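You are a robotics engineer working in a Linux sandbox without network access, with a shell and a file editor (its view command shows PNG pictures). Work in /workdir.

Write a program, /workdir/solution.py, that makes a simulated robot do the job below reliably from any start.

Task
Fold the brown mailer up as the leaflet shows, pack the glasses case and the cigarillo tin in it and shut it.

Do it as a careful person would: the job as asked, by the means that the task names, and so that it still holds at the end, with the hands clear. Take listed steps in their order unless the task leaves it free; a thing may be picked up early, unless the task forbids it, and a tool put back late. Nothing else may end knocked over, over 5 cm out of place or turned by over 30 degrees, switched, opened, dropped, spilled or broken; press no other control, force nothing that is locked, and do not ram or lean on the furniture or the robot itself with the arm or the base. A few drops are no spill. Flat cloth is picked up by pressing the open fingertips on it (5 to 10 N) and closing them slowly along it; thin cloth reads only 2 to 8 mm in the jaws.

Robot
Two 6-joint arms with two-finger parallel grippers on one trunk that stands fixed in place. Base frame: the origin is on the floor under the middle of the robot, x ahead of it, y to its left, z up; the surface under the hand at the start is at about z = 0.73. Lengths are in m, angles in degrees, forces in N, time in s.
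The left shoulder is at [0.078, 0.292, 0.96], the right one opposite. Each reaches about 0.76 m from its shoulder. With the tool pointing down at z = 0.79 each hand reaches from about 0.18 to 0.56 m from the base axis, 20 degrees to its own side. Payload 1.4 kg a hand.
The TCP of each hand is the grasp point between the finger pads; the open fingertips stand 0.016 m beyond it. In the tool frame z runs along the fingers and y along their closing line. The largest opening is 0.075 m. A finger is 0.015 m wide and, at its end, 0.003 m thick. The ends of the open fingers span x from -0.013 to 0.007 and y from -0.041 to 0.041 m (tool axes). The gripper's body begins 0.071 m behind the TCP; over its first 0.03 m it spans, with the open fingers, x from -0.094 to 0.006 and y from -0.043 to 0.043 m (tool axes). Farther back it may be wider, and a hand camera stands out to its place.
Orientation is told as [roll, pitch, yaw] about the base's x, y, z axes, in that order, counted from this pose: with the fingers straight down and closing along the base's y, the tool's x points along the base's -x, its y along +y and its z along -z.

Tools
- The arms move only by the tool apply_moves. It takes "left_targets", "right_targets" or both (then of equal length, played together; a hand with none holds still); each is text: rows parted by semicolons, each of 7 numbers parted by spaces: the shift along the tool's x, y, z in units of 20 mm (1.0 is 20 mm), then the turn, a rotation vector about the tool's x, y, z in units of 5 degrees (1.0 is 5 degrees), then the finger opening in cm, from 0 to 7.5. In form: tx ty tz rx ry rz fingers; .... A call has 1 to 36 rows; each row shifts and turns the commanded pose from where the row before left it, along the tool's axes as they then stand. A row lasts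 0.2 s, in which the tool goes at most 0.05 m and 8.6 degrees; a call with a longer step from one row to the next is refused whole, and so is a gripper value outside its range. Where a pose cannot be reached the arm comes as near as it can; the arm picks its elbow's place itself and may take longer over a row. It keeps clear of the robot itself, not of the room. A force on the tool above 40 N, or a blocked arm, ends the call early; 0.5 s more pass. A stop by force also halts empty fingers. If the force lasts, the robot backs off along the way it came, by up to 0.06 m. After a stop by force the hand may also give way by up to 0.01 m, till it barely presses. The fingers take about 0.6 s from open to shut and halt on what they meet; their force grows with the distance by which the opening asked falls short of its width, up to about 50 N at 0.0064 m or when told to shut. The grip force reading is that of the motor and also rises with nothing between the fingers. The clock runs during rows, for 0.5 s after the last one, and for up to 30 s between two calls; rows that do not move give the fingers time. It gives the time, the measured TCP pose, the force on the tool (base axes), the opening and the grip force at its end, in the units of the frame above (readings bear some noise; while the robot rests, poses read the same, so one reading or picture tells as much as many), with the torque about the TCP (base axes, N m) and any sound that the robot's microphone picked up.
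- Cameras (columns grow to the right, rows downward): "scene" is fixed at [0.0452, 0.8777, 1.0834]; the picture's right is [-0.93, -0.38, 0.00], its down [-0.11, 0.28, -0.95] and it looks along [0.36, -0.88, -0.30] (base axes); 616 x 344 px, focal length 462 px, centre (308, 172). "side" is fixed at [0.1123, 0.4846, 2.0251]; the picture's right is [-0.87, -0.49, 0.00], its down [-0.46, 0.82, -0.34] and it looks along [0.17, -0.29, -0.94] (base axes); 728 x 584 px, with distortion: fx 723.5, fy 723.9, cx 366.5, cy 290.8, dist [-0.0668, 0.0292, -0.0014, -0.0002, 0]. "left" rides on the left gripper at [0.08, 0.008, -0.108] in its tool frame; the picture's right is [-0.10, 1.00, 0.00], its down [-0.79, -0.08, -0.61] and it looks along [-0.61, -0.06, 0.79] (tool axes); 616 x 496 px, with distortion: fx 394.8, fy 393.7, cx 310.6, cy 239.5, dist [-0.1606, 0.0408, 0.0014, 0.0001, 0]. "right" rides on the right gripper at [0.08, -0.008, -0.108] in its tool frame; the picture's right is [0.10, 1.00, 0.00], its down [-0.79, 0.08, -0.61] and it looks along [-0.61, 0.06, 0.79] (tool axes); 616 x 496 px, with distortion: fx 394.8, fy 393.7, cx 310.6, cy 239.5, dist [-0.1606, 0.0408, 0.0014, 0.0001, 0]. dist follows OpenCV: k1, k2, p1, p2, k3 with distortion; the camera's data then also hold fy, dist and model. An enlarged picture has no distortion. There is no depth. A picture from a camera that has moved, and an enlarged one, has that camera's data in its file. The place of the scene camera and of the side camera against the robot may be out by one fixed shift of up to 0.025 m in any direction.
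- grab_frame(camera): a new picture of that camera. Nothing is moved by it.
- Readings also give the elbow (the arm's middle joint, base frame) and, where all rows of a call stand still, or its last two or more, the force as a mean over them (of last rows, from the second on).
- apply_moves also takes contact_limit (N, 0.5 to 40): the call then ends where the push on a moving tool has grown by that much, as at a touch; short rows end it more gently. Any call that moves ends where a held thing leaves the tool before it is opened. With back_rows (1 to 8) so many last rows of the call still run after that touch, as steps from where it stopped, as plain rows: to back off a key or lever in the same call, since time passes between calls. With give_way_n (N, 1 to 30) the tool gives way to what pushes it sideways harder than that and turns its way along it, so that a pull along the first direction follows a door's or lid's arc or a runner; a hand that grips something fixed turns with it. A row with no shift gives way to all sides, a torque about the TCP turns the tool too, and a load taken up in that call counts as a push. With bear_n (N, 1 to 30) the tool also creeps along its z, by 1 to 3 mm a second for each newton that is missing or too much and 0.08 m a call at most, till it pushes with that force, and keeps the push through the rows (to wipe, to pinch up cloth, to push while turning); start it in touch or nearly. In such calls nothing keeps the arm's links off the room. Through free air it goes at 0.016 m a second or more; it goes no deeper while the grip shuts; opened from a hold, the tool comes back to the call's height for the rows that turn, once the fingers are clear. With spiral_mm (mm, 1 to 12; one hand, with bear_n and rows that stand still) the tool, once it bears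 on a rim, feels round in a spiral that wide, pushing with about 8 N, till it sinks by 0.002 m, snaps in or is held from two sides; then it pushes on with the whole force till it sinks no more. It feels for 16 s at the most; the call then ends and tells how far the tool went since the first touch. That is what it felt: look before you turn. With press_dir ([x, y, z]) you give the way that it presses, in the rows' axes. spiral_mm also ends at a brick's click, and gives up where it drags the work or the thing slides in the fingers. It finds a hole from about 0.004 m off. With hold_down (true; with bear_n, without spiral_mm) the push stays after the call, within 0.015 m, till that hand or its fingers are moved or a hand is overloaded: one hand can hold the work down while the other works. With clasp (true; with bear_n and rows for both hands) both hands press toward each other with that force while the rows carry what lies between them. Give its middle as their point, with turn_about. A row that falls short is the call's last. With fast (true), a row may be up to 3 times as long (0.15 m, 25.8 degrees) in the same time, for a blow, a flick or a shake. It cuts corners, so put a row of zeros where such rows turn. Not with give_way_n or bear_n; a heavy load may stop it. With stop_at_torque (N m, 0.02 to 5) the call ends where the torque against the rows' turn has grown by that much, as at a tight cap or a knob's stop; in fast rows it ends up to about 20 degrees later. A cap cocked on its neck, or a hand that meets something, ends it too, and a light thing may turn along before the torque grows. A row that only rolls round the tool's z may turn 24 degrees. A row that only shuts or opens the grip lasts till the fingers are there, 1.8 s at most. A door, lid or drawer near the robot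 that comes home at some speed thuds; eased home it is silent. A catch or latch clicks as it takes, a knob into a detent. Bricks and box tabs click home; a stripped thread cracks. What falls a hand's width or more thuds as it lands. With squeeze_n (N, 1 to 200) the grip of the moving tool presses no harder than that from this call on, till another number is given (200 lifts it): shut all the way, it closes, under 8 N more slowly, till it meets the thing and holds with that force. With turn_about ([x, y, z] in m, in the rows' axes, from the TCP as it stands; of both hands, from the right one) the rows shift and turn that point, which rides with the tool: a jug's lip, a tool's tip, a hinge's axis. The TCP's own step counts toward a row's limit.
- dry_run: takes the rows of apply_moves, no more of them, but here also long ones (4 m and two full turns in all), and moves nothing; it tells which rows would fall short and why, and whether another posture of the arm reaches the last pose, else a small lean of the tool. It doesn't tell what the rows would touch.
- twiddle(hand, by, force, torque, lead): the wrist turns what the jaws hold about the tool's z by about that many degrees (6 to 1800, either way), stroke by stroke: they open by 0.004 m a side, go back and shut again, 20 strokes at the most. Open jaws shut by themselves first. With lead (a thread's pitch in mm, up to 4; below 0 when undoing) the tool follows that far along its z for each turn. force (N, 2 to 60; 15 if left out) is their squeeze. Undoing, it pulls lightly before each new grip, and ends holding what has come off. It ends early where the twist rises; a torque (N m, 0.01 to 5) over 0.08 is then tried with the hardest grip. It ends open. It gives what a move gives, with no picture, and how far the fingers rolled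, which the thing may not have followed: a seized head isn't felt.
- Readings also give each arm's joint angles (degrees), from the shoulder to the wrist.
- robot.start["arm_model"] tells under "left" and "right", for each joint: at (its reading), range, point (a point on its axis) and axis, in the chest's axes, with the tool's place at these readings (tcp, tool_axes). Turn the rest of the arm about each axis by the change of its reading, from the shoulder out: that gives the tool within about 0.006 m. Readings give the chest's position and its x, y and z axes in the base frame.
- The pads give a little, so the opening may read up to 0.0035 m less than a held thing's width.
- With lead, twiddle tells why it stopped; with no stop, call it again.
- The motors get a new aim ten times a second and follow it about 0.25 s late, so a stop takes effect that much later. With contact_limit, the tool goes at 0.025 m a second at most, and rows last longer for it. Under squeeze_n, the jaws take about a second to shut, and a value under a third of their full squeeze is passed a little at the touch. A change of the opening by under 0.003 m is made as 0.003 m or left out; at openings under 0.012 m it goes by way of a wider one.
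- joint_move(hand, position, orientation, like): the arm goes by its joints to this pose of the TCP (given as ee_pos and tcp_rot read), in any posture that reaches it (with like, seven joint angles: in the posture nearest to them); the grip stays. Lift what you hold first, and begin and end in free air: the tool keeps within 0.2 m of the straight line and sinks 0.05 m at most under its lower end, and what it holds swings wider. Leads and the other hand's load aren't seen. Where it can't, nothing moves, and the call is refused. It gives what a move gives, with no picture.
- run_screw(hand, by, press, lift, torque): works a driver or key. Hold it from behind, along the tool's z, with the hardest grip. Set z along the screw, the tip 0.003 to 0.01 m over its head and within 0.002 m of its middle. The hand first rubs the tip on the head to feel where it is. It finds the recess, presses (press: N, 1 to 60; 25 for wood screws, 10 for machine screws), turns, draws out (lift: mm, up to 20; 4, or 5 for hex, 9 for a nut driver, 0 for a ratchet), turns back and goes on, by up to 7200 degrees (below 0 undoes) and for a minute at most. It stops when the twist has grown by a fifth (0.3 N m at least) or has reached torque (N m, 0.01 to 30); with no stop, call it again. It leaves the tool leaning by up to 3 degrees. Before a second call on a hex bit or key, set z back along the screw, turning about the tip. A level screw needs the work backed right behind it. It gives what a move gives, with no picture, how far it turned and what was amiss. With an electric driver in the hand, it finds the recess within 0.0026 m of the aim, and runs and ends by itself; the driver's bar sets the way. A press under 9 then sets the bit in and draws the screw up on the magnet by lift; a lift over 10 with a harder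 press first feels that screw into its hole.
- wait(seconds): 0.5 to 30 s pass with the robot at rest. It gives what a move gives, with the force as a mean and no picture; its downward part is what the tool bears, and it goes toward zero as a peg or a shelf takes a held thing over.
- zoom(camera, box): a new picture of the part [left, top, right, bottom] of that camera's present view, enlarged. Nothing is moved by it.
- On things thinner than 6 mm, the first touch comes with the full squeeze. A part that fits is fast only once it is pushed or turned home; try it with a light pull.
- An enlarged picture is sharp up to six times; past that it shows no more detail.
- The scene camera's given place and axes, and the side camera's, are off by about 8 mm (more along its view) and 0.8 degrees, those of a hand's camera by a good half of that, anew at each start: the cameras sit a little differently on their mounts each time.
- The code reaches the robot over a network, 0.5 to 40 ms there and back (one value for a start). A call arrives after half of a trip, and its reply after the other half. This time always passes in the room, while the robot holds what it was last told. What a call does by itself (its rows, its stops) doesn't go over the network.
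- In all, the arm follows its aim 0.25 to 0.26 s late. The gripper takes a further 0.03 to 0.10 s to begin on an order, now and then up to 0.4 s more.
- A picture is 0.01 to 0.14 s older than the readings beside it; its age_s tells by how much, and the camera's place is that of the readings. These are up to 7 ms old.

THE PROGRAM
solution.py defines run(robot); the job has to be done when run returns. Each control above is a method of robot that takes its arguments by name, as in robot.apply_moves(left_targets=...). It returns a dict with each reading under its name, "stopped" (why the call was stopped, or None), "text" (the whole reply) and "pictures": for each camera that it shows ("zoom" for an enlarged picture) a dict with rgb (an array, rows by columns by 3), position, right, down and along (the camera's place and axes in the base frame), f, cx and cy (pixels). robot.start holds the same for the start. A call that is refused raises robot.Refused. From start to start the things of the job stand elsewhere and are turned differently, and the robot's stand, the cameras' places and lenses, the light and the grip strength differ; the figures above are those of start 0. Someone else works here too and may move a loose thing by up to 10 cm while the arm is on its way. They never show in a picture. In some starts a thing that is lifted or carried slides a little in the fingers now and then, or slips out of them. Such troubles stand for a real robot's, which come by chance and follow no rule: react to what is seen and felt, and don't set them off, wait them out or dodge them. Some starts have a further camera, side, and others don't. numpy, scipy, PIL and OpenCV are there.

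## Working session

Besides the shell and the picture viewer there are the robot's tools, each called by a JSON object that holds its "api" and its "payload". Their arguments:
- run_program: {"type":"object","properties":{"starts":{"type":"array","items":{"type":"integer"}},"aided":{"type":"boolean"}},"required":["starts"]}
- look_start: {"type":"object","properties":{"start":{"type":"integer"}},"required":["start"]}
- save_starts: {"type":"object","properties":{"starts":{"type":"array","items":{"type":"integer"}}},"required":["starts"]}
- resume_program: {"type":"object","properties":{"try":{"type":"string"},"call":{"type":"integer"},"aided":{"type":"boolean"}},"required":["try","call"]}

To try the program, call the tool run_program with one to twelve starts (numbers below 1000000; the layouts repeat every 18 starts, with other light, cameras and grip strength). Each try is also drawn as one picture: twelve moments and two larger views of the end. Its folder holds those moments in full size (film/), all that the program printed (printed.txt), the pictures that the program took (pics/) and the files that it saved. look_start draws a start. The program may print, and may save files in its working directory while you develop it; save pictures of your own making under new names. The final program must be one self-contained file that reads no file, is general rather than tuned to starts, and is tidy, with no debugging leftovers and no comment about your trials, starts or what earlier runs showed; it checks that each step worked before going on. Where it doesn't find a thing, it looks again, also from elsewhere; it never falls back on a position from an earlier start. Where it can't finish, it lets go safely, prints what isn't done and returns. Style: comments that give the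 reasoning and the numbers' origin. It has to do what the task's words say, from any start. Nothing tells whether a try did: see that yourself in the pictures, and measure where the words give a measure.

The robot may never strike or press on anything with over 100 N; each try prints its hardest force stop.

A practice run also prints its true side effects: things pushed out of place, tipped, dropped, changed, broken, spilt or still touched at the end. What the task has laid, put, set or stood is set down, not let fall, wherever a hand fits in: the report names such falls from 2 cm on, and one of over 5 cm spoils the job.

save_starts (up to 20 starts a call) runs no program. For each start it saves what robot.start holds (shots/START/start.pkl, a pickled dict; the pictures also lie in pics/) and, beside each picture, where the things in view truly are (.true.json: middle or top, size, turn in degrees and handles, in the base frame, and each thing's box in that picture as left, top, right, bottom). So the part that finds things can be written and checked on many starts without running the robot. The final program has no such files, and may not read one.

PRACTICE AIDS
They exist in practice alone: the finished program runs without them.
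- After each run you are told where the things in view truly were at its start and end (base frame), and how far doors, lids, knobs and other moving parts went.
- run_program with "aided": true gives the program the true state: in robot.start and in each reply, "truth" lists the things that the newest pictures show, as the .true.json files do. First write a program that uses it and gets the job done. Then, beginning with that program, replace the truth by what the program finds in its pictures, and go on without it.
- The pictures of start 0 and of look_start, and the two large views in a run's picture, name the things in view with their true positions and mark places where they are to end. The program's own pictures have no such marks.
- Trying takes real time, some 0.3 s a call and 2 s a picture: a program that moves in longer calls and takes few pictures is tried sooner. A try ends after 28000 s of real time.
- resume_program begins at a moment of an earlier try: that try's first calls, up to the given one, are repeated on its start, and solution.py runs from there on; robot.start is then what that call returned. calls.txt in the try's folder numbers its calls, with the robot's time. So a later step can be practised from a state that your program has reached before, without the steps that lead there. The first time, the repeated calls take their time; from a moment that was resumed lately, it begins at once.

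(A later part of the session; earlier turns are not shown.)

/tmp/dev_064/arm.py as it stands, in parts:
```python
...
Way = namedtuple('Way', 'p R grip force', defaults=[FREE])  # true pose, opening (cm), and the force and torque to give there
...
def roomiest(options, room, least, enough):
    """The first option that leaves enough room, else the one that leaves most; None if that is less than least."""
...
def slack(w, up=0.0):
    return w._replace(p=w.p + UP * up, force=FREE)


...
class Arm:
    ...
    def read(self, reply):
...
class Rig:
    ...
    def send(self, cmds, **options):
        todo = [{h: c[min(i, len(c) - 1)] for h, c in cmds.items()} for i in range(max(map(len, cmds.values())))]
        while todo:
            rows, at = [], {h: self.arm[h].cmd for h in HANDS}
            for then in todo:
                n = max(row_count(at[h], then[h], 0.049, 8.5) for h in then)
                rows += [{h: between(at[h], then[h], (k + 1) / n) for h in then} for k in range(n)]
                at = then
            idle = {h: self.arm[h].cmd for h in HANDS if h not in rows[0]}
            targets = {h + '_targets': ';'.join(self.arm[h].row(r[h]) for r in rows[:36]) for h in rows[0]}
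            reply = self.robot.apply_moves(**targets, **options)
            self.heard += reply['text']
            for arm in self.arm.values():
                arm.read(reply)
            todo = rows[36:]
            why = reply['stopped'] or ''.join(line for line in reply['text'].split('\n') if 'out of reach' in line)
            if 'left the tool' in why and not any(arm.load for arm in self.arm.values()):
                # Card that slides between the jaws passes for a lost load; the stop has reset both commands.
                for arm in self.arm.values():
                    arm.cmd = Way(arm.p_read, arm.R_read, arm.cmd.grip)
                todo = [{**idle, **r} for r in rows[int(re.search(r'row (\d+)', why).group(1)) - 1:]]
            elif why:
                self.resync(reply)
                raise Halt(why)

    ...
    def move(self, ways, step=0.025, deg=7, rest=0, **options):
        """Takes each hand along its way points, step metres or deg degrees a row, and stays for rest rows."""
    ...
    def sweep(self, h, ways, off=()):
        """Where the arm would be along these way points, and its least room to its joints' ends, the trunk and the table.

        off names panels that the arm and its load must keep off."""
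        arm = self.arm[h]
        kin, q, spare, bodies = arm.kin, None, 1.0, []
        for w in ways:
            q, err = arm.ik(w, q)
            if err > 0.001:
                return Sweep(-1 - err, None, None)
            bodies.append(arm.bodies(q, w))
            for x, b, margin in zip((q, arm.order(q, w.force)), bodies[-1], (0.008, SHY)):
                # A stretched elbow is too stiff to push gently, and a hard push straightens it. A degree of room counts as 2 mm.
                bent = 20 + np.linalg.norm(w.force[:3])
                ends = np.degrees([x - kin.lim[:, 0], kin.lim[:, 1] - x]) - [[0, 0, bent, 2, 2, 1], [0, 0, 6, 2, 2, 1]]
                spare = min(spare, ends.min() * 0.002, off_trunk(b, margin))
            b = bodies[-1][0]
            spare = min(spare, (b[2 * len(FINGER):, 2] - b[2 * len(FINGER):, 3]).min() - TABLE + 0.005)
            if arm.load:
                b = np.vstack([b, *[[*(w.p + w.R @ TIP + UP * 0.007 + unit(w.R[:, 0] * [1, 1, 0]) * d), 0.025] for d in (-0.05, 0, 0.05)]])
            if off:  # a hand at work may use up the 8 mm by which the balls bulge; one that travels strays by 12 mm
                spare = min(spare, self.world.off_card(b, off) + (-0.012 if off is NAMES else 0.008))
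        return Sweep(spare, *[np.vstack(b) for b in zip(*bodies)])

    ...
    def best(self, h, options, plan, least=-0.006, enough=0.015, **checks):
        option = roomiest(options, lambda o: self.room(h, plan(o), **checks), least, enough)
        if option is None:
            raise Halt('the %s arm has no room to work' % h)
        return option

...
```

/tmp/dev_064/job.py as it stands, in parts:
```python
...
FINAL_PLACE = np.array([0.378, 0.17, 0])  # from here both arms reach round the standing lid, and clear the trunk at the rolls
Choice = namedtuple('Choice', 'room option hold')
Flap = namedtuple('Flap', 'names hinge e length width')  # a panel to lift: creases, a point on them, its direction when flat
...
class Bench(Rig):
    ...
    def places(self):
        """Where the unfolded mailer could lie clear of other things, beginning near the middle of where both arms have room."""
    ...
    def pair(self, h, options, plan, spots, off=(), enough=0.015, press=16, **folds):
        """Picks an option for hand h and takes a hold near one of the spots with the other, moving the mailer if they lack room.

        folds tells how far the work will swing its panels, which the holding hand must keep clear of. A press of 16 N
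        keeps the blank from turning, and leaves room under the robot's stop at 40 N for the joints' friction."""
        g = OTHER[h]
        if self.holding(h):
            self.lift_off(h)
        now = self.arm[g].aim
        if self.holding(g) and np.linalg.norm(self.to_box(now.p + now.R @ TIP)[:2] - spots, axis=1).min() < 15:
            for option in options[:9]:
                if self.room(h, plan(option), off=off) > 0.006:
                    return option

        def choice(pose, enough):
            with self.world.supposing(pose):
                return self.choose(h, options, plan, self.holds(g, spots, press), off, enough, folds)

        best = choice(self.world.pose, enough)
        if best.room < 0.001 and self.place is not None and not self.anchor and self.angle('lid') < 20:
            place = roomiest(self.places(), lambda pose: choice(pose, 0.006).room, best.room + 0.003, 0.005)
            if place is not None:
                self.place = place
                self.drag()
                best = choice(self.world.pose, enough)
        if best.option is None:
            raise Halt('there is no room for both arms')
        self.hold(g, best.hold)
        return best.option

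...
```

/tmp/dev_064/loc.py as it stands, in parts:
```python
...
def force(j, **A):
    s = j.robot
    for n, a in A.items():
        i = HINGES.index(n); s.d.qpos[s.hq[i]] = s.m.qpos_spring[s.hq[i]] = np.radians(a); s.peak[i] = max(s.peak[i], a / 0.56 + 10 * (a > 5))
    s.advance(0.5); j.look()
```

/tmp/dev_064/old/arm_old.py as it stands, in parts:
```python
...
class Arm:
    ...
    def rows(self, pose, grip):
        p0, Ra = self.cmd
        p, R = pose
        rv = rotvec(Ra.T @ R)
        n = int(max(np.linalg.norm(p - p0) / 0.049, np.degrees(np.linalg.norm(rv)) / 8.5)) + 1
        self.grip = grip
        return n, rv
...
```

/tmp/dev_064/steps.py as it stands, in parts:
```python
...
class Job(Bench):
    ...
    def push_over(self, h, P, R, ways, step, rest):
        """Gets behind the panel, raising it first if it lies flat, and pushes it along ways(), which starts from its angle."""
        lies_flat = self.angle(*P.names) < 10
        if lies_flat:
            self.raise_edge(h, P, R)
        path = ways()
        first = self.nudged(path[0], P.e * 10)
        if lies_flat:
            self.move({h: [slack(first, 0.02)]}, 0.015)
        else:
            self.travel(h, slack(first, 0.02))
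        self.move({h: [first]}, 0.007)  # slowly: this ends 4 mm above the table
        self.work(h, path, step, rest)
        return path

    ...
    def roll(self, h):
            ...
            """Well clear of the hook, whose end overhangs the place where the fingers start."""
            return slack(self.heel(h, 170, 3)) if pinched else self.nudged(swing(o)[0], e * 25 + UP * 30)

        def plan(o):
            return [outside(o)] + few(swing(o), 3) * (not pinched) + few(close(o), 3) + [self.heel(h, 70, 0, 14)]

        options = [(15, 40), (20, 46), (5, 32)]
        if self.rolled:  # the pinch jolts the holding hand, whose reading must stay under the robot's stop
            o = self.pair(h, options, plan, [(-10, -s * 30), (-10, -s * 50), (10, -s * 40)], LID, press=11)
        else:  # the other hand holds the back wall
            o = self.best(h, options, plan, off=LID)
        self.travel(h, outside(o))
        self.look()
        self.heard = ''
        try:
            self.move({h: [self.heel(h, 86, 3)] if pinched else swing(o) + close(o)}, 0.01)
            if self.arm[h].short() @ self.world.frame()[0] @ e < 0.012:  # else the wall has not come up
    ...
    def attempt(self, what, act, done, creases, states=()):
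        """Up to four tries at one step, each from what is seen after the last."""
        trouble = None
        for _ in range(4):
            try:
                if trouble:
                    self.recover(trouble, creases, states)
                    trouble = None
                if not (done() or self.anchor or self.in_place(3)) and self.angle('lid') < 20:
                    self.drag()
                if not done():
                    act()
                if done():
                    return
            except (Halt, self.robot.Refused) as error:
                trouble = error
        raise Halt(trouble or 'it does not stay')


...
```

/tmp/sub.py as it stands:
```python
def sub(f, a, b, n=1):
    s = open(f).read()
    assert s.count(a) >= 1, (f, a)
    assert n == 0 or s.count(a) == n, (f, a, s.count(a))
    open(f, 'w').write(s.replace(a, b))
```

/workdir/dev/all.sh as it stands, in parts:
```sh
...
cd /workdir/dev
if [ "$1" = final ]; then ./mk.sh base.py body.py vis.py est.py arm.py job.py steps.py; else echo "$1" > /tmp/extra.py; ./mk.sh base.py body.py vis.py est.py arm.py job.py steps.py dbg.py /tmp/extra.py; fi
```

```bash
cd /workdir/dev && cat > /tmp/e1.py <<'EOF'
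exec(open('/tmp/sub.py').read())
sub('arm.py', """        while todo:
            rows, at""", """        jolts = 0
        while todo:
            rows, at""")
sub('arm.py', """            if 'left the tool' in why and not any(arm.load for arm in self.arm.values()):
                # Card that slides between the jaws passes for a lost load; the stop has reset both commands.
""", """            jolts += 1
            if jolts < 5 and not any(arm.load for arm in self.arm.values()) and (
                    'left the tool' in why or any('(%s hand): the force' % h in why for h in idle)):
                # Card that snaps round in the jaws passes for a lost load, or jolts the holding hand. The stop has reset both commands.
""")
sub('arm.py', "bent = 20 + np.linalg.norm(w.force[:3])", "bent = 20 + 0.65 * np.linalg.norm(w.force[:3])")
sub('job.py', """            place = roomiest(self.places(), lambda pose: choice(pose, 0.006).room, best.room + 0.003, 0.005)
""", """            place = roomiest(self.places(), lambda pose: np.mean([choice(pose + k * SLIDE_ERROR, 0.006).room for k in (1, -1)]),
                             best.room + 0.002, 0.004)
""")
sub('job.py', """Choice = namedtuple(""", """SLIDE_ERROR = np.array([0.004, 0.007, 0.02])  # how far from its aim a slide may leave the mailer
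Choice = namedtuple(""")
sub('steps.py', """        if lies_flat:
            self.move({h: [slack(first, 0.02)]}, 0.015)
""", """        if lies_flat:
            self.move({h: [self.arm[h].aim._replace(grip=first.grip)]})  # wide open, the jaws would come too near the trunk
            self.move({h: [slack(first, 0.02)]}, 0.015)
""")
sub('steps.py', "LID, press=11)", "LID, press=9)")
sub('steps.py', '''"""Up to four tries at one step''', '''"""Up to six tries at one step''')
sub('steps.py', """        trouble = None
        for _ in range(4):""", """        trouble = None
        for _ in range(6):""")
EOF
python3 /tmp/e1.py && cd /workdir && ls -d runs/06[24]_* | wc -l && python3 /tmp/f1.py $(cd runs; ls -d 064_* 062_start55 059_start37 059_start45 059_start47 062_start65 062_start63 059_start36)
```

```text
24
059_start36 0.5s [360. 180.  -2.] | bearR 15 | front 5 | fearL 15 (0,0,0) | sideL 15 | fearR 15 (15,62,0) | sideR 15 | back 15
059_start37 0.5s [350. 260.   8.] | bearR 8 | DRAG [345. 270.  -6.] front 5 2s | fearL 15 (0,0,0) | sideL 15 | DRAG [350. 260.   8.] fearR 6 (15,62,7) 12s | sideR 15 | back 15
059_start45 0.5s [365. 240.   3.] | bearR 15 | front 5 | fearL 15 (0,0,0) | sideL 15 | fearR 15 (15,72,7) | sideR 15 | back 15
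059_start47 0.5s [330. 170.  -2.] | bearR 15 | DRAG [330. 210. -16.] front 5 8s | fearL 15 (15,0,0) | sideL 15 | DRAG [330. 170.  -2.] fearR 8 (0,62,7) 4s | sideR 15 | back 9
062_start55 0.5s [355. 270.  -2.] | bearR 5 | DRAG [355. 270. -11.] front 5 2s | fearL 15 (0,0,0) | sideL 15 | DRAG [350. 260.   8.] fearR 6 (15,62,7) 11s | sideR 15 | back 15
062_start63 0.5s [380. 240.  -2.] | bearR 15 | front 5 | fearL 15 (0,0,0) | sideL 15 | fearR 9 (15,72,7) | sideR 15 | back 15
062_start65 0.5s [330. 170.  -2.] | bearR 15 | DRAG [330. 220. -16.] front 5 11s | fearL 15 (15,0,0) | sideL 15 | DRAG [330. 170.  -2.] fearR 7 (0,62,7) 3s | sideR 15 | back 9
064_start70 0.5s [420. 170.  -2.] | bearR 15 | front 5 | fearL 15 (0,0,0) | sideL 15 | fearR 15 (15,62,0) | sideR 15 | back 15
064_start71 0.5s [385. 170.  -2.] | bearR 15 | front 5 | fearL 15 (0,0,0) | sideL 15 | fearR 15 (15,62,0) | sideR 15 | back 15
064_start72 0.5s [360. 180.  -6.] | bearR 15 | front 5 | fearL 15 (0,0,0) | sideL 15 | fearR 15 (15,62,0) | sideR 15 | back 15
064_start73 0.5s [350. 260.   8.] | bearR 9 | DRAG [345. 270.  -6.] front 5 2s | fearL 15 (0,0,0) | sideL 15 | DRAG [350. 260.   8.] fearR 7 (15,62,7) 11s | sideR 15 | back 15
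064_start75 0.5s [380. 170.  -2.] | bearR 15 | front 5 | fearL 15 (0,0,0) | sideL 15 | fearR 15 (15,62,0) | sideR 15 | back 15
064_start77 0.5s [380. 170.  -2.] | bearR 15 | front 5 | fearL 15 (0,0,0) | sideL 15 | fearR 15 (15,62,0) | sideR 15 | back 15
064_start78 0.5s [365. 170.  -2.] | bearR 15 | front 5 | fearL 15 (0,0,0) | sideL 15 | fearR 15 (15,62,0) | sideR 15 | back 15
064_start79 0.5s [380. 170.  -2.] | bearR 15 | front 5 | fearL 15 (0,0,0) | sideL 15 | fearR 15 (15,62,0) | sideR 15 | back 15
064_start81 0.5s [380. 240.  -2.] | bearR 15 | front 5 | fearL 15 (0,0,0) | sideL 15 | fearR 10 (15,72,7) | sideR 15 | back 15
064_start83 0.5s [330. 190.  -6.] | bearR 15 | DRAG [330. 210. -16.] front 5 7s | fearL 15 (15,0,0) | sideL 15 | DRAG [330. 220.   3.] fearR 11 (0,62,13) 11s | sideR 15 | back 10
064_start85 0.5s [380. 170.  -2.] | bearR 15 | front 5 | fearL 15 (0,0,0) | sideL 15 | fearR 15 (15,62,0) | sideR 15 | back 15
064_start87 0.5s [375. 230.   3.] | bearR 15 | front 5 | fearL 15 (0,0,0) | sideL 15 | fearR 15 (15,62,0) | sideR 15 | back 15
```

```bash
cd /workdir && grep -h "STOP" runs/0[456]*/log.txt | cut -c1-110 | sed 's/row [0-9]*/row N/; s/at [0-9]* N/at X N/' | sort | uniq -c | sort -rn | head -20; grep -n "jolts" -A12 dev/arm.py | sed -n 12,40p
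```

```text
     26    STOP stopped in row N (right hand): the held thing left the tool; the commanded pose is now the measured o
      9    STOP stopped in row N (left hand): the held thing left the tool; the commanded pose is now the measured on
      7    STOP stopped in row N (right hand): the force on the tool passed its limit at X N (the readings are from a
      5    STOP stopped in row N (left hand): the force on the tool passed its limit at X N (the readings are from af
      4    STOP stopped in row N (right hand): the held thing left the tool; the commanded pose is now the measured on
      4    STOP stopped in row N (left hand): the held thing left the tool; the commanded pose is now the measured one
      3    STOP stopped in row N (right hand): the force on the tool passed its limit at X N (the readings are from 
      2    STOP stopped in row N (right hand): the arm was blocked; the commanded pose is now the measured one
      2    STOP stopped (left hand): the held thing left the tool; the commanded pose is now the measured one
      1    STOP stopped in row N (right hand): the arm was blocked (hand on something outside); the commanded pose is 
      1    STOP stopped in row N (right hand): the arm was blocked (hand on something outside); the commanded pose is
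      1    STOP stopped in row N (left hand): the force on the tool passed its limit at X N (the readings are from a
187-            for arm in self.arm.values():
188-                arm.read(reply)
--
191:            jolts += 1
192:            if jolts < 5 and not any(arm.load for arm in self.arm.values()) and (
193-                    'left the tool' in why or any('(%s hand): the force' % h in why for h in idle)):
194:                # Card that snaps round in the jaws passes for a lost load, or jolts the holding hand. The stop has reset both commands.
195-                for arm in self.arm.values():
196-                    arm.cmd = Way(arm.p_read, arm.R_read, arm.cmd.grip)
197-                todo = [{**idle, **r} for r in rows[int(re.search(r'row (\d+)', why).group(1)) - 1:]]
198-            elif why:
199-                self.resync(reply)
200-                raise Halt(why)
201-
202-    def resync(self, reply):
203-        """After a stop or a row that fell short, the robot's command is not known. A move to the pose that is read sets it."""
204-        for h, arm in self.arm.items():
205-            told = arm.cmd
206-            arm.sync(reply)
```

```bash
cd /workdir && cat dev/vis.py dev/est.py
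```

```text
# ---------------------------------------------------------------- the mailer

HALF = 0.0015  # half the card's thickness
Panel = namedtuple('Panel', 'parent at axis outline')


def blank():
    """The flat blank's panels, measured on pictures of it (mm): parent, a point on the crease, its axis, the outline."""
    def whole(half):
        return half + [(u, -v) for u, v in half[::-1]]

    parts = {'base': (None, (0, 0), (0, 0), whole([(-59, 98), (59, 98)])),
             'front': ('base', (-59, 0), (0, 1), whole([(-116, 0.1), (-118.5, 7), (-127, 11), (-127, 95), (-59, 95)])),
             'back': ('base', (59, 0), (0, -1), whole([(127, 95), (59, 95)])),
             'lid': ('back', (127, 0), (0, -1), whole([(241.5, 87.5), (127, 87.5)])),
             'flap': ('lid', (241.5, 0), (0, -1),
                      whole([(302.5, 60), (300.5, 69.5), (296, 76), (289, 80.5), (281, 82), (241.5, 82)]))}
    ear = [(62.3, 95), (62.3, 145.3), (66, 149.3), (108.7, 149.3), (122.7, 124.5), (124.5, 95)]
    wing = [(129.8, 87.5), (131.2, 97), (135, 106), (141, 115), (151.4, 126), (164.8, 136.7), (178, 145.3),
            (213.5, 145.3), (234.6, 87.5)]
    outer = [(59, 98.2), (60.5, 104), (60.5, 166.3), (-60.5, 166.3), (-60.5, 104), (-59, 98.2)]
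    for n, s in (('L', 1), ('R', -1)):
        for name, parent, v, pts in (('fear', 'front', 95, [(-u, v) for u, v in ear]), ('bear', 'back', 95, ear),
                                     ('outer', 'base', 98.2, outer),
                                     ('top', 'outer' + n, 166.3, [(56.2, 166.3), (56, 173), (-56, 173), (-56.2, 166.3)]),
                                     ('inner', 'top' + n, 173, [(56, 173), (53, 238.3), (-53, 238.3), (-56, 173)]),
                                     ('wing', 'lid', 87.5, wing)):
            parts[name + n] = (parent, (0, s * v), (s, 0), [(a, s * b) for a, b in pts])
    panels = {}
    for name, (parent, at, axis, pts) in parts.items():
        pts = np.array(pts) / 1000
        anticlockwise = cv2.contourArea(pts.astype(np.float32), oriented=True) > 0
        panels[name] = Panel(parent, np.r_[at, 0] / 1000, np.r_[axis, 0.0], pts if anticlockwise else pts[::-1])
    return panels


PANELS = blank()  # 'fear' and 'bear' are the front and back ears
NAMES = list(PANELS)
HINGES = NAMES[1:]


def hangs_on(name, hinge):
    return name is not None and (name == hinge or hangs_on(PANELS[name].parent, hinge))


def hull_sides(outline):
    """The panel's convex hull as 12 half planes (a, b, c), inside where a u + b v <= c."""
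    hull = cv2.convexHull(outline.astype(np.float32))[:, 0]
    normals = np.array([unit([d[1], -d[0]]) for d in np.roll(hull, -1, 0) - hull])
    return np.resize(np.column_stack([normals, np.sum(normals * hull, 1)]), (12, 3))


def edge_points():
    """Points every 4 mm round all panels and the four slots: place, direction, panel, and whether the card is cut there."""
    slots = [np.array(list(product(sorted([su * 0.0185, su * 0.0435]), sorted([sv * 0.089, sv * 0.094]))))[[0, 1, 3, 2]]
             for su, sv in product((1, -1), (1, -1))]
    rows = []
    for i, loop in list(enumerate(p.outline for p in PANELS.values())) + [(0, s) for s in slots]:
        for a, b in zip(loop, np.roll(loop, -1, 0)):
            n, t = int(np.linalg.norm(b - a) / 0.004), unit(b - a)
            for p in a + np.outer(np.arange(n) + 0.5, b - a) / max(n, 1):
                beyond = np.r_[p + 0.0008 * np.array([t[1], -t[0]]), -1]
                rows.append((*p, 0, *t, 0, i, np.all(np.delete((SIDES @ beyond).max(1), i) > 0)))
    rows = np.array(rows)
    return rows[:, :3], rows[:, 3:6], rows[:, 6].astype(int), rows[:, 7] > 0


CARRIES = np.array([[hangs_on(n, h) for n in NAMES] for h in HINGES])
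EARS = np.array(['ear' in name for name in NAMES])
BOUNDS = [np.array([[*f(p.outline, 0), z] for p in PANELS.values()]) for f, z in ((np.min, -HALF), (np.max, HALF))]
SIDES = np.array([hull_sides(p.outline) for p in PANELS.values()])
EDGE_AT, EDGE_ALONG, EDGE_PANEL, EDGE_CUT = edge_points()


def fold(angles):
    """Rotation and shift that take each panel from the flat blank to its place in the box frame (m)."""
    Rs, ts = {None: np.eye(3)}, {None: UP * HALF}
    for name, p in PANELS.items():
        H = rotmat(p.axis * np.radians(angles.get(name, 0)))
        Rs[name], ts[name] = Rs[p.parent] @ H, ts[p.parent] + Rs[p.parent] @ (p.at - H @ p.at)
    return np.array([Rs[n] for n in NAMES]), np.array([ts[n] for n in NAMES])


def crossings(Rs, ts, eye, points):
    """For each point and panel, how far (m) beyond the point the ray from the eye meets that panel; inf if it does not."""
    a = np.einsum('kji,kj->ki', Rs, eye - ts)[:, None]
    d = (points - eye) @ Rs
    t = -a[..., 2] / (d[..., 2] + 1e-12)
    hit = a[..., :2] + t[..., None] * d[..., :2]
    inside = (t > 0) & (hit @ SIDES[:, :, :2].transpose(0, 2, 1) <= SIDES[:, None, :, 2]).all(2)
    return np.where(inside, (t - 1) * np.linalg.norm(points - eye, axis=1), np.inf).T


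# ---------------------------------------------------------------- pictures

def sample(image, px, border=cv2.BORDER_REPLICATE):
    px = px.astype(np.float32)
    return cv2.remap(image, px[..., 0], px[..., 1], cv2.INTER_LINEAR, borderMode=border)


class View:
    """A picture with its lens. R and p are the camera's axes and place: in the tool frame for a hand's camera."""

    def __init__(self, name, pic):
        self.name = name
        u, _, vt = np.linalg.svd(np.array([pic['right'], pic['down'], pic['along']], float).T)
        self.R, self.p = u @ vt, np.array(pic['position'], float)
        self.f = np.array([pic['f'], pic.get('fy', pic['f'])], float)
        self.c = np.array([pic['cx'], pic['cy']]) - 0.5
        self.dist = np.array(pic.get('dist', np.zeros(5)), float)
        self.size = np.array(pic['rgb'].shape[1::-1])
        self.rgb = cv2.GaussianBlur(pic['rgb'].astype(np.float32), (0, 0), 0.7)
        red, _, blue = cv2.split(self.rgb)
        # The brown card is about 0.25 warmer than the grey table, in light and in shade; the 25 damps dark grain.
        self.warm = (red - blue) / (red + blue + 25)
        self.light = np.log(self.rgb.mean(2) + 12)
        self.hidden = np.zeros(self.warm.shape, np.uint8)
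        self.q = self.bend = None

    def pix(self, C):
        """Pixels of points in the camera's frame."""
        x, y = np.moveaxis(C[..., :2] / np.maximum(C[..., 2:], 1e-3), -1, 0)
        r2 = np.minimum(x * x + y * y, 1.6)
        k1, k2, p1, p2, k3 = self.dist
        g = 1 + r2 * (k1 + r2 * (k2 + r2 * k3))
        d = [x * g + 2 * p1 * x * y + p2 * (r2 + 2 * x * x), y * g + p1 * (r2 + 2 * y * y) + 2 * p2 * x * y]
        return np.clip(np.stack(d, -1) * self.f + self.c, -5000, 5000)

    def rays(self, px):
        """Directions, in the camera's frame, of these pixels."""
        K = np.array([[self.f[0], 0, self.c[0]], [0, self.f[1], self.c[1]], [0, 0, 1]])
        px = np.asarray(px, float).reshape(-1, 1, 2)
        xy = cv2.undistortPointsIter(px, K, self.dist, None, None, (3, 20, 1e-6))[:, 0]
        return np.column_stack([xy, np.ones(len(xy))])

    def sees(self, px):
        inside = (px > 5).all(-1) & (px < self.size - 6).all(-1)
        col, row = np.moveaxis(np.clip(px, 0, self.size - 1).astype(int), -1, 0)
        return inside & (self.hidden[row, col] == 0)

    def hide_shape(self, C):
        """Leaves out the convex shape with these corners, and a rim of 7 pixels."""
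        hull = cv2.convexHull(self.pix(C).astype(np.int32))
        cv2.fillConvexPoly(self.hidden, hull, 1)
        cv2.polylines(self.hidden, [hull], True, 1, 14)

    def hide_balls(self, C, radii):
        for c, r in zip(C, radii):
            if c[2] > r and np.abs(c[:2]).max() < 1.2 * c[2] + r:
                size = self.f[0] * (r + 0.006) * np.linalg.norm(c) / c[2] ** 2
                cv2.circle(self.hidden, self.pix(c).astype(int).tolist(), int(size), 1, -1)

    def card(self):
        """+1 where the colour is the card's, -1 where it is not, 0 where the robot is in the way."""
        smooth = cv2.blur(self.warm, (5, 5))
        seen = smooth[(self.hidden == 0) & (self.light > np.median(self.light) - 0.5)]
        table = np.percentile(seen, 20) if len(seen) else 0  # takes the camera's colour cast out
        return np.clip((smooth - table - 0.11) / 0.04, -1, 1) * (self.hidden == 0)


def fingertip(image, guess):
    """The pixel of the dark fingertip near the guess, if it stands out against what lies behind it."""
    x, y = np.round(guess).astype(int)
    win = cv2.resize(image[y - 40:y + 50, x - 45:x + 45], None, fx=4, fy=4, interpolation=cv2.INTER_CUBIC)
    dark, light = np.percentile(win[240:], 10), np.percentile(win[:160], 25)
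    n, labels, stats, _ = cv2.connectedComponentsWithStats((win < (dark + light) / 2).astype(np.uint8))
    fingers = [i for i in range(1, n) if stats[i, 1] + stats[i, 3] == len(win) and stats[i, 4] > 3000]
    if light < dark * 1.5 + 8 or len(fingers) != 1 or stats[fingers[0], 1] < 8:
        return None
    rows, cols = np.nonzero(labels == fingers[0])
    end = rows < rows.min() + 24
    if not 300 < end.sum() < 1400:
        return None
    return (np.array([cols[end].mean(), rows[end].mean()]) + 0.5) / 4 - 0.5 + [x - 45, y - 40]


def mount_error(views):
    """How far a hand's camera sits from its stated place, judged by where it sees its wide open fingertips.

    The fingers are dark in all these views, and whatever lies behind them is light in one at least."""
    view, image = views[0], np.max([v.rgb.mean(2) for v in views], 0)
    mid, half = APEX * [1, 0, 1] - view.p, APEX * V
    px = [fingertip(image, view.pix((mid + s * half) @ view.R)) for s in (-1, 1)]
    if px[0] is None or px[1] is None:
        return None
    r = view.rays(px) @ view.R.T
    tips = r * np.linalg.lstsq(np.stack([-r[0], r[1]], 1), 2 * half, rcond=None)[0][:, None]
    return mid - tips.mean(0) if np.linalg.norm(tips[1] - tips[0] - 2 * half) < 0.002 else None


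# ---------------------------------------------------------------- the filter

OUTLINE, CUT, FAINT = range(3)  # an edge against the room; a cut edge's dark flutes against card; plain card against card
Edges = namedtuple('Edges', 'px normal kind weight panel at grad')
GRID = 0.004  # m per cell of the maps of the table, which span x from -0.2 to 1.1 and y from -0.7 to 0.9
CELLS = np.stack(np.meshgrid(np.arange(-0.2, 1.1, GRID), np.arange(-0.7, 0.9, GRID), TABLE, indexing='ij'), -1)[:, :, 0]


def cell(points):
    """(column, row) in those maps."""
    return ((np.asarray(points)[..., :2] - CELLS[0, 0, :2]) / GRID)[..., ::-1]


def contrast(view, e, reach):
    """How much each place across each edge, up to reach pixels either way, looks like that edge: 1 is plain to see."""
    s = np.arange(-reach - 2, reach + 3)
    across = e.px[:, None] + s[:, None] * e.normal[:, None]
    along = 1.5 * e.normal[:, None, ::-1] * [1, -1]

    def step(image):
        k = sum(sample(image, across + t * along) for t in (-1, 0, 1)) / 3
        return (k[:, :-4] + 1.5 * k[:, 1:-3] - 1.5 * k[:, 3:-1] - k[:, 4:]) / 2.5

    warm, light, kind = step(view.warm) / 0.11, step(view.light) / 0.25, e.kind[:, None]
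    return np.where(kind == OUTLINE, warm, np.where(kind == CUT, light, np.abs(light))) * view.sees(across[:, 2:-2])


class World:
    """Kalman filter over the arms' and cameras' errors, the mailer's place and its creases."""

    def __init__(self, kin):
        self.kin, self.at, self.x, spread = kin, {}, np.zeros(0), []
        deg = np.radians
        # Each arm: six joint offsets (the task's 2 to 6 degrees sit in the light wrist) and the sag of joints 2 to 5 per N m;
        # the shift of its base; what is left of its error at the present posture ('play'); its camera's shift and turn.
        blocks = [(h, deg([0] * 7 + [0.1, 0.85, 1]), deg([0.5, 0.5, 0.5, 3, 2.5, 2.5, 0.1, 0.15, 0.4, 0.4])) for h in HANDS]
        blocks += [(h + ' base', [0] * 3, [0.002] * 3) for h in HANDS]
        blocks += [(h + ' play', [0] * 6, deg([0.12, 0.15, 0.15, 0.25, 0.25, 0.3])) for h in HANDS]
        blocks += [(h + ' cam', [0] * 6, [0.004, 0.003, 0.005, *deg([0.5] * 3)]) for h in HANDS]
        blocks += [('scene', [0] * 6, [0.015] * 6), ('box', [0.4, 0.1, 0], [0.1] * 3), ('fold', [0] * 16, [1e-3] * 16)]
        for name, mean, sd in blocks:
            self.at[name] = np.arange(len(sd)) + len(self.x)
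            self.x, spread = np.r_[self.x, mean], np.r_[spread, sd]
        # Pointing down in front of its shoulder, a hand is only millimetres off: there the shift cancels the offsets.
        L = np.eye(len(self.x))
        for h in HANDS:
            p = np.array([0.35, 0.3 * SIDE[h], 0.9])
            L[np.ix_(self.at[h + ' base'], self.at[h][:6])] = -kin[h].jac(kin[h].ik(p, R0, kin[h].guess(p))[0])[2][:3]
        self.spread, self.P = spread, L * spread ** 2 @ L.T
        self.doubted, self.loose = [], np.ones(len(HINGES), bool)
        self.rng = np.random.default_rng(0)

    def basis(self, h, q):
        """Joint offsets per state variable; the sag counts from the torques of a middling posture."""
        tau = gravity_torque(self.kin[h], q) - [0, 8, 4.5, 0, 0, 0]
        B = np.zeros((6, len(self.x)))
        B[:, self.at[h]], B[:, self.at[h + ' play']] = np.hstack([np.eye(6), np.diag(tau)[:, 1:5]]), np.eye(6)
        return B

    def offset(self, h, q):
        return self.basis(h, q) @ self.x

    def shift(self, h):
        return self.x[self.at[h + ' base']]

    @property
    def pose(self):
        return self.x[self.at['box']]

    @contextmanager
    def supposing(self, pose):
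        """For planning: as if the mailer lay so."""
        real, self.x[self.at['box']] = self.pose, pose
        try:
            yield
        finally:
            self.x[self.at['box']] = real

    def frame(self, x=None):
        bx, by, heading = (self.x if x is None else x)[self.at['box']]
        return rotmat(UP * heading), np.array([bx, by, TABLE])

    def angles(self, x=None):
        return dict(zip(HINGES, np.degrees((self.x if x is None else x)[self.at['fold']])))

    def panels(self, x=None, **folds):
        Rb, c = self.frame(x)
        Rs, ts = fold({**self.angles(x), **folds})
        return Rb @ Rs, ts @ Rb.T + c

    def off_card(self, b, only=NAMES, **folds):
        """The least distance from the balls b to these panels."""
        Rs, ts = self.panels(**folds)
        k = [NAMES.index(n) for n in only]
        return off_box(np.einsum('kji,nkj->nki', Rs[k], b[:, None, :3] - ts[k]), b[:, 3:], BOUNDS[0][k], BOUNDS[1][k])

    def reset(self, i, mean, sd):
        self.x[i], self.P[i, :], self.P[:, i] = mean, 0, 0
        self.P[i, i] = np.square(sd)

    def observe(self, i, value, sd):
        gain = self.P[:, i] @ np.linalg.inv(self.P[np.ix_(i, i)] + sd ** 2 * np.eye(len(i)))
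        self.x, self.P = self.x + gain @ (value - self.x[i]), self.P - gain @ self.P[i]

    def hinge(self, name):
        return self.at['fold'][HINGES.index(name)]
< truncated lines 299-336 >
...ll=False):
        """The mailer's edges that this view should show; with still, only those that no doubted crease moves."""
        Rc, eye, _ = self.camera(view, x)
        Rs, ts = self.panels(x)
        i = EDGE_PANEL
        along = np.einsum('nij,nj->ni', Rs[i], EDGE_ALONG)
        out = np.cross(along, Rs[i, :, 2])
        face = Rs[:, :, 2] * np.sign(np.sum(Rs[:, :, 2] * (eye - ts), 1))[:, None]
        at = np.einsum('nij,nj->ni', Rs[i], EDGE_AT) + ts[i] + HALF * face[i] + 0.001 * out * ~EDGE_CUT[:, None]
        C = (at - eye) @ Rc
        px = view.pix(C)
        keep = (C[:, 2] > 0.03) & (np.abs(C[:, :2]).max(1) < C[:, 2]) & view.sees(px)
        keep &= ~(EARS & ~np.r_[True, self.loose])[i]  # a locked side wall has its ears inside it
        if still:
            keep &= ~CARRIES[[HINGES.index(n) for n in self.doubted]].any(0)[i]
        i, along, out, at, C, px, cut = [a[keep] for a in (i, along, out, at, C, px, EDGE_CUT)]
        grad = np.stack([(view.pix(C + 1e-5 * Rc[k]) - px) / 1e-5 for k in range(3)], -1)
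        t = np.einsum('nij,nj->ni', grad, along)
        normal = t[:, ::-1] * [1, -1] / (np.linalg.norm(t, axis=1)[:, None] + 1e-9)
        normal *= np.where(np.einsum('ni,nij,nj->n', normal, grad, out) < 0, -1, 1)[:, None]
        beside = at + normal @ Rc[:, :2].T * np.maximum(0.003, 3 * C[:, 2:] / view.f[0])
        others = np.arange(len(NAMES)) != i[:, None]
        covered = ((crossings(Rs, ts, eye, at) < -0.003) & others).any(1)
        backed = (np.isfinite(crossings(Rs, ts, eye, beside)) & others).any(1)
        flutes = np.einsum('ni,nij,nj->n', normal, grad, face[i]) * -2 * HALF  # width of the cut face in pixels
        kind = np.where(backed, np.where(flutes > 1.5, CUT, FAINT), OUTLINE)
        # Points less than 5 pixels apart tell the same thing twice.
        weight = np.minimum(np.linalg.norm(t, axis=1) * 0.004 / 5, 1) * np.where(kind == FAINT, 0.4, 1)
        keep = ~covered & (cut | ~backed)
        return Edges(*[a[keep] for a in (px, normal, kind, weight, i, at, grad)])

    def jacobian(self, view, x, e, g):
        """Change per state variable of the edges' pixels along some direction, g being that change per metre."""
        _, eye, A = self.camera(view, x)
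        Rs, ts = self.panels(x)
        J = -np.hstack([g, np.cross(e.at - eye, g)]) @ A
        J[:, self.at['box']] = np.column_stack([g[:, :2], np.cross(e.at - self.frame(x)[1], g)[:, 2]])
        moment = np.cross(e.at, g)
        for k, name in enumerate(HINGES):
            axis, pivot = Rs[k + 1] @ PANELS[name].axis, Rs[k + 1] @ PANELS[name].at + ts[k + 1]
            J[:, self.at['fold'][k]] = CARRIES[k, e.panel] * (moment @ axis - g @ np.cross(axis, pivot))
        return J

    def rough(self, view, x, P):
        """Of thousands of states drawn round x, narrowing down on the best, the one whose outline fits the view best."""
        e = self.edges(view, x, still=True)
        k = np.nonzero(e.kind == OUTLINE)[0]
        if len(k) < 15:
            return x
        e = Edges(*[a[k[::1 + len(k) // 200]] for a in e])
        J = np.stack([self.jacobian(view, x, e, e.grad[:, c]) for c in (0, 1)], -1).transpose(1, 0, 2)
        L = np.linalg.cholesky(P + 1e-14 * np.eye(len(x)))
        J = np.tensordot(L.T, J, 1)
        width, best = np.sqrt(np.mean(np.sum(J ** 2, 0))), np.zeros((1, len(x)))
        for scale in (1.4, 0.7, 0.35, 0.18, 0.09):
            blur = np.clip(0.25 * scale * width, 1.5, 12)
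            slope = np.dstack(np.gradient(cv2.GaussianBlur(view.warm, (0, 0), blur))[::-1]) * (view.hidden == 0)[..., None]
            z = np.vstack([best, np.repeat(best, 1500 // len(best), 0)])
            z[len(best):] += scale * self.rng.normal(size=z[len(best):].shape)
            step = -np.sum(sample(slope, e.px + np.tensordot(z, J, 1), cv2.BORDER_CONSTANT) * e.normal, 2) * blur * 2.5
            best = z[np.argsort(-np.minimum(step / 0.2, 1) @ e.weight)[:30]]
        seen = J.reshape(len(x), -1)
        return x + L @ np.linalg.solve(seen @ seen.T + 50 * np.eye(len(x)), seen @ (best[0] @ seen))

    def fit(self, views, x, prior, P, reaches, still=False):
        """Gauss-Newton from x: each edge point is drawn to the likeliest edge within reach pixels, strays counting less."""
        Pi = np.linalg.inv(P)
        H = Pi
        for reach in reaches:
            rows = [np.zeros((0, len(x) + 2))]
            for view in views:
                e = self.edges(view, x, still)
                if len(e.px):
                    c, s, n = contrast(view, e, reach), np.arange(-reach, reach + 1), np.arange(len(e.px))
                    j = np.clip((c * np.exp(-0.5 * (s / reach) ** 2)).argmax(1), 1, 2 * reach - 1)
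                    left, peak, right = c[n, j - 1], c[n, j], c[n, j + 1]
                    d = s[j] + np.clip(0.5 * (left - right) / np.minimum(left - 2 * peak + right, -1e-6), -1, 1)
                    J = self.jacobian(view, x, e, np.einsum('ni,nij->nj', e.normal, e.grad))
                    # The model is good to 0.5 mm, the picture to 0.7 pixels; neighbours share their errors (the 8).
                    sd = np.maximum(np.hypot(0.7, 0.0005 * np.linalg.norm(e.grad[:, 0], axis=1)), reach / 4)
                    rows.append(np.column_stack([J / sd[:, None], d / sd, e.weight / 8])[peak > 0.36])
            rows = np.vstack(rows)
            J, d, dx = rows[:, :-2], rows[:, -2], np.zeros(len(x))
            for _ in range(4):
                w = rows[:, -1] / (1 + (d - J @ dx) ** 2 / 2) ** 2
                H = J.T @ (J * w[:, None]) + Pi
                dx = np.linalg.solve(H, J.T @ (w * d) - Pi @ (x - prior))
            x = x + dx
        P = np.linalg.inv(H)
        return x, (P + P.T) / 2

    def score(self, view, x, reach=2):
        """What the view says for state x: each edge point counts for it if it is there, and against it if not."""
        e = self.edges(view, x)
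        if not len(e.px):
            return 0.0
        return e.weight @ (np.clip(contrast(view, e, reach).max(1), 0, 1) - np.where(e.kind == FAINT, 0.3, 0.45))

    def match(self, views):
        """The share of the mailer's outline that is found where these views should show it."""
        due, found = 10, 0
        for view in views:
            e = self.edges(view, self.x)
            if len(e.px):
                w = e.weight * (e.kind == OUTLINE)
                due, found = due + w.sum(), found + w @ (contrast(view, e, 3).max(1) > 0.36)
        return found / due

    def scan(self, views, x):
        """x with each doubted crease at the angle that fits best, and its score; far from x's angle takes good evidence."""
        expected, total = x, 0
        for again in range(min(len(self.doubted), 2)):
            span = 12 if again and np.abs(x - expected).max() < 0.35 else 180
            for i in sorted(set(map(self.hinge, self.doubted))):  # from the floor outward
                angles = np.radians(np.linspace(-42, 130, 70))
                angles = np.r_[x[i], angles[np.abs(angles - x[i]) < np.radians(span)]]
                trials = np.tile(x, (len(angles), 1))
                trials[:, i] = angles
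                odd = np.minimum(0.5 * (trials - expected) ** 2 / np.diag(self.P), 6).sum(1)
                scores = [sum(self.score(v, t, 3) for v in views) for t in trials] - odd
                x, total = trials[scores.argmax()], scores.max()
        return x, total

    def update(self, views, others=()):
        for view in views:
            if view.name in HANDS:
                play = self.at[view.name + ' play']
                self.reset(play, 0, np.hypot(self.spread[play], 0.5 * view.bend))
        x, P = self.x, self.P
        for view in views:  # first the panels that have not moved, view by view
            fits = [self.fit([view], start, x, P, (10, 6, 4), still=True) for start in (x, self.rough(view, x, P))]
            x, P = max(fits, key=lambda f: self.score(view, f[0]) - 0.5 * (f[0] - x) @ np.linalg.solve(P, f[0] - x))
        starts = np.tile(x, (1 + len(others), 1))
        for start, folds in zip(starts[1:], others):
            start[[self.hinge(n) for n in folds]] = np.radians(list(folds.values()))
        x = max((self.scan(views, start) for start in starts), key=lambda found: found[1])[0]
        for i in map(self.hinge, self.doubted):  # a crease that was found far off is not drawn back
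            self.x[i] = np.clip(self.x[i], x[i] - np.sqrt(self.P[i, i]), x[i] + np.sqrt(self.P[i, i]))
        self.x, self.P = self.fit(views, x, self.x, self.P, (6, 4, 3))
        self.doubted = []

    def from_above(self, view, image):
        """The image laid on the table's map, 0 where the view shows nothing."""
        Rc, eye, _ = self.camera(view, self.x)
        C = (CELLS - eye) @ Rc
        px = view.pix(C)
        return sample(image.astype(np.float32), px) * view.sees(px) * (np.abs(C[..., :2]).max(2) < C[..., 2])

    def shadow(self, eye, x):
        """The cells of the map that the mailer covers, as seen from the eye."""
        image = np.zeros(CELLS.shape[:2], np.float32)
        for R, t, p in zip(*self.panels(x), PANELS.values()):
            d = p.outline @ R[:, :2].T + t - eye
            corners = cell(eye + d * (TABLE - eye[2]) / np.minimum(d[:, 2:], -0.02))
            cv2.fillPoly(image, [np.round(corners).astype(np.int32)], 1)
        return image

    def locate(self, views):
        """Searches the whole table for the mailer as it is folded: card within its outline and none for 3 cm round it."""
        maps = [(self.from_above(v, v.card()), self.camera(v, self.x)[1]) for v in views]
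        x, best, half = self.x.copy(), (-np.inf, None), int(0.36 / GRID)
        middle = np.round(cell(self.pose)).astype(int).tolist()
        for heading in np.radians(np.arange(-180, 180, 5)):
            x[self.at['box'][2]], total = heading, 0
            for seen, eye in maps:
                card = cv2.getRectSubPix(self.shadow(eye, x), (2 * half + 1,) * 2, middle)
                fits = cv2.filter2D(seen, -1, 2 * card - cv2.dilate(card, np.ones((15, 15))), borderType=cv2.BORDER_CONSTANT)
                total = total + cv2.GaussianBlur(fits, (0, 0), 0.012 / GRID)  # the views disagree by some centimetres
            best = max(best, (total.max(), (*CELLS.reshape(-1, 3)[total.argmax(), :2], heading)))
        self.reset(self.at['box'], best[1], (0.02, 0.02, 0.07))
        views = sorted(views, key=lambda v: -self.edges(v, self.x).weight.sum())
        first = 3 if self.doubted else 1  # one view is too little to tell a crease's angle
        for some in [views[:first]] + [[v] for v in views[first:]]:
            self.update(some)

    def free_table(self, views):
        """For each cell, the distance to the nearest one that is unseen, or on a sharp edge in half the views of it.

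        The table is plain and shadows are soft or move with the arms, so that is its rim, or something on it."""
        seen = edgy = 0
        for view in views:
            slope = np.hypot(*np.gradient(cv2.GaussianBlur(view.light, (0, 0), 1.2)))
            card = cv2.dilate(self.shadow(self.camera(view, self.x)[1], self.x), np.ones((5, 5)))
            seen = seen + self.from_above(view, view.hidden == 0)
            edgy = edgy + cv2.dilate(self.from_above(view, slope > 0.055) * (1 - card), np.ones((2, 2)))
        taken = (edgy >= 0.45 * seen) & (self.shadow(self.frame()[1] + UP, self.x) == 0)
        _, labels, stats, _ = cv2.connectedComponentsWithStats(taken.astype(np.uint8))
        taken &= stats[labels, cv2.CC_STAT_AREA] > 100  # smaller specks are bits of shadow
        return cv2.distanceTransform((~taken).astype(np.uint8), cv2.DIST_L2, 5) * GRID


# ---------------------------------------------------------------- the goods

# Length, width and height (m), and a mix of red, green and blue that is high for that thing and not for card or table.
GOODS = {'glasses case': (np.array([0.135, 0.052, 0.021]), (-0.85, 0, 0.85)),
         'cigarillo tin': (np.array([0.105, 0.048, 0.018]), (0.75, -1.5, 0.75))}
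BOARD = 0.008  # thickness of the board on which they lie at first


def coloured(view, name):
    rgb = cv2.blur(view.rgb, (3, 3))
    chroma = rgb @ GOODS[name][1] / (2 * rgb.mean(2) + 25)
    table = np.clip(np.percentile(chroma[view.hidden == 0], 70), -0.1, 0.05)  # the colour cast; the things read 0.2 to 0.3 more
    return ((chroma > table + 0.12) & (view.hidden == 0)).astype(np.uint8)


def outlines(view, name):
    """For each patch of the thing's colour: rays through its convex outline, and which of them are the thing's own edge."""
    patches = cv2.morphologyEx(coloured(view, name), cv2.MORPH_CLOSE, np.ones((7, 7)))  # bridges the case's seam
    for blob in cv2.findContours(patches, cv2.RETR_EXTERNAL, cv2.CHAIN_APPROX_NONE)[0]:
        if len(blob) >= 60:
            hull = cv2.convexHull(blob)[:, 0]  # bridges print and glare
            px = np.vstack([np.linspace(a, b, 1 + np.abs(b - a).max() // 3, False) for a, b in zip(hull, np.roll(hull, -1, 0))])
            yield view.rays(px), np.all([view.sees(px + d) for d in product((-6, 6), repeat=2)], 0)


def fit_block(name, rays, Rc, eye, f, guess, sd):
    """x, y, yaw and floor height of the thing whose silhouette these rays touch."""
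    # The corners are rounded and the foot lies in the dark, so the colour fills a block that is some 3 mm smaller all round.
    block = np.array(list(product((-0.5, 0.5), (-0.5, 0.5), (0.3, 1)))) * (GOODS[name][0] - [0.006, 0.004, 0.001])

    def misfit(pose):
        """How many pixels each point of the outline lies outside the silhouette of a block that lies so."""
        C = (block @ rotmat(UP * pose[2]).T + pose[[0, 1, 3]] - eye) @ Rc
        return np.r_[(rays @ ConvexHull(C[:, :2] / np.maximum(C[:, 2:], 0.01)).equations.T).max(1) * f, (pose - guess) / sd]

    return least_squares(misfit, guess, loss='soft_l1', f_scale=2, x_scale=[0.01, 0.01, 0.2, 0.01]).x


def find_goods(world, views, name, floor):
    """x, y and yaw of the thing, lying at height floor, from the view that shows most of it; None if none shows half of it."""
    size, found = GOODS[name][0], []
    for view in views:
        Rc, eye, _ = world.camera(view, world.x)
        for rays, own in outlines(view, name):
            down = rays @ Rc.T
            top = (eye + down * (floor + 0.7 * size[2] - eye[2]) / np.minimum(down[:, 2:], -0.01))[:, :2].astype(np.float32)
            middle, sides, angle = cv2.minAreaRect(top)
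            if (0.5 < cv2.contourArea(top) / size[:2].prod() < 2.2 and max(sides) < 1.5 * size[0] and min(sides) < 2 * size[1]
                    and 0.1 < middle[0] < 0.8 and abs(middle[1]) < 0.7):
                guess = np.array([*middle, np.radians(angle + 90 * (sides[0] < sides[1])), floor])
                found.append((own.sum() * own.mean() ** 2, (rays[own], Rc, eye, view.f[0], guess)))
    return fit_block(name, *max(found, key=lambda k: k[0])[1], [0.01, 0.01, 0.2, 1e-5])[:3] if found else None
```

```bash
cd /workdir/dev && cat > /tmp/e2.py <<'EOF'
exec(open('/tmp/sub.py').read())
sub('arm.py', """            jolts += 1
            if jolts < 5 and not any(arm.load for arm in self.arm.values()) and (
                    'left the tool' in why or any('(%s hand): the force' % h in why for h in idle)):
                # Card that snaps round in the jaws passes for a lost load, or jolts the holding hand. The stop has reset both commands.
                for arm in self.arm.values():
                    arm.cmd = Way(arm.p_read, arm.R_read, arm.cmd.grip)
                todo = [{**idle, **r} for r in rows[int(re.search(r'row (\\d+)', why).group(1)) - 1:]]
""", """            # Card that snaps round in the jaws passes for a lost load, or jolts the holding hand: the move just goes on.
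            jolted = 'left the tool' in why or any('(%s hand): the force' % h in why for h in idle)
            if jolted and jolts < 3 and not any(arm.load for arm in self.arm.values()):
                for arm in self.arm.values():  # the stop has reset both commands
                    arm.cmd = Way(arm.p_read, arm.R_read, arm.cmd.grip)
                row = re.search(r'row (\\d+)', why)
                todo = [{**idle, **r} for r in rows[(int(row.group(1)) if row else len(rows[:36])) - 1:]]
                jolts += 1
""")
EOF
python3 /tmp/e2.py; cd /workdir; for k in 70 71 72 75 77 78 79 81 83 85 87; do echo "== $k"; grep -A3 "SOUND" runs/064_start$k/log.txt | grep -v "^--" | cut -c1-130 | sed 's/^ *[0-9.]* #[0-9]* //' | grep -v let_go | head -9 | tr '\n' ';' | sed "s/press_home:[0-9]*//g; s/   SOUND//g; s/ [lr] \[[-0-9 ]*\] e\[[-0-9 ]*\]//g; s/box [-0-9 ]* t0//g" ; echo; grep -o "top[LR]=[0-9]*" runs/064_start$k/log.txt | awk -F= '{a[$1]=$2} END {print "   final", a["topR"], a["topL"]}'; done
```

```text
== 70
 ['click', 'click']; | innerR=100 topR=80 | g10 F[-4 -1 9]; |  | g9 F[-3 -1 14]; | innerR=98 topR=82 | g9 F[-5 -1 20]; ['click', 'click']; | front=89 back=88 | g9 F[-8 1 17]; | innerL=96 topL=85 | g9 F[-12 1 22]; |  | g9 F[-2 -1 1];
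   final 87 85
== 71
 ['click', 'click']; | topR=81  | g9 F[0 1 1]; |  | g9 F[-3 -2 4]; |   | g9 F[-4 -2 7]; ['click', 'click']; | topL=81 innerL=99 | g9 F[-7 0 10]; | topL=84 innerL=96 | g9 F[-10 0 19]; |  | g9 F[-5 -1 5];
   final 90 84
== 72
 ['click', 'click']; | innerR=100 topR=80 | g10 F[-5 -2 8]; |   | g10 F[-6 -1 8]; |  | g10 F[-5 -1 10]; ['click', 'click']; | topL=81 innerL=99 | g10 F[-4 0 4]; |  | g10 F[-4 0 6]; | front=89 topL=82 innerL=98 | g10 F[-7 0 15];
   final 90 89
== 75
 ['click', 'click']; | innerR=100 topR=80 | g10 F[-4 -2 8]; |  | g10 F[-3 -1 8]; |  | g10 F[-3 -2 14]; ['click', 'click']; | front=89 back=89 topL=80 innerL=100 | g10 F[-6 0 13]; | topL=83 innerL=97 | g10 F[-9 -1 17]; | topL=88 innerL=92 | g10 F[-12 -2 25];
   final 89 88
== 77
 ['click', 'click']; |  | g10 F[-5 -3 12]; | topR=81 innerR=99 | g10 F[-3 0 14]; | topR=84 innerR=96 | g10 F[-3 -1 16]; ['click', 'click']; | innerL=98 topL=83 front=89  | g9 F[-11 0 17]; | innerL=92 topL=89 | g9 F[-13 1 22]; | innerL=91 | g9 F[-7 1 7];
   final 88 89
== 78
 ['click', 'click']; | topR=80 innerR=100  | g16 F[-1 1 0];   best 0.08; ['click', 'click']; | topL=81 innerL=100  | g10 F[-3 0 7]; |  | g9 F[-7 1 14]; | topL=84 innerL=97 | g9 F[-10 1 22];
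   final 80 84
== 79
 ['click', 'click']; | topR=81 innerR=100 | g9 F[-4 -2 15]; | topR=89 innerR=92 | g9 F[-5 -1 21]; | topR=90 innerR=91 | g9 F[0 2 -2]; ['click', 'click']; | front=89 topL=80 innerL=100 | g9 F[-6 0 10]; |  | g9 F[-7 0 14]; | back=89 topL=88 innerL=92 | g9 F[-9 0 18];
   final 89 90
== 81
 ['click', 'click']; | topR=80 innerR=100 | g9 F[-5 -3 10]; |  | g9 F[-5 0 15]; |  | g9 F[-3 -1 20]; ['click', 'click']; | front=89 back=89 topL=81 innerL=100 | g10 F[-5 1 10]; | topL=86 innerL=94 | g10 F[-8 2 17]; | topL=90 innerL=90 | g10 F[-9 1 20];
   final 89 90
== 83
 ['click', 'click']; | topR=80 innerR=100 | g9 F[-4 -2 24]; | back=83 | g9 F[1 2 0]; |  | g16 F[2 2 -2]; ['click', 'click']; | innerL=100 topL=80 back=89 front=89 | g9 F[-5 0 9]; |  | g9 F[-7 1 16]; | innerL=95 topL=85 | g9 F[-12 0 23];
   final 80 85
== 85
 ['click', 'click']; |   | g9 F[-6 -2 10]; | topR=81 innerR=100 | g9 F[-4 -1 15]; | topR=87 innerR=93 | g9 F[-5 -2 20]; ['click', 'click']; | back=89 topL=80 innerL=100 | g10 F[-5 -1 7]; |  | g10 F[-4 0 7]; |  | g9 F[-6 0 10];
   final 90 86
== 87
 ['click', 'click']; | innerR=100 topR=80 | g10 F[-3 0 7]; |  | g10 F[-3 -1 14]; | innerR=98 topR=82 | g10 F[-3 0 18]; ['click', 'click']; | topL=80  | g9 F[0 -1 0]; | front=89 back=89  | g10 F[-4 -1 6]; |  | g10 F[-6 0 11];
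   final 89 88
```

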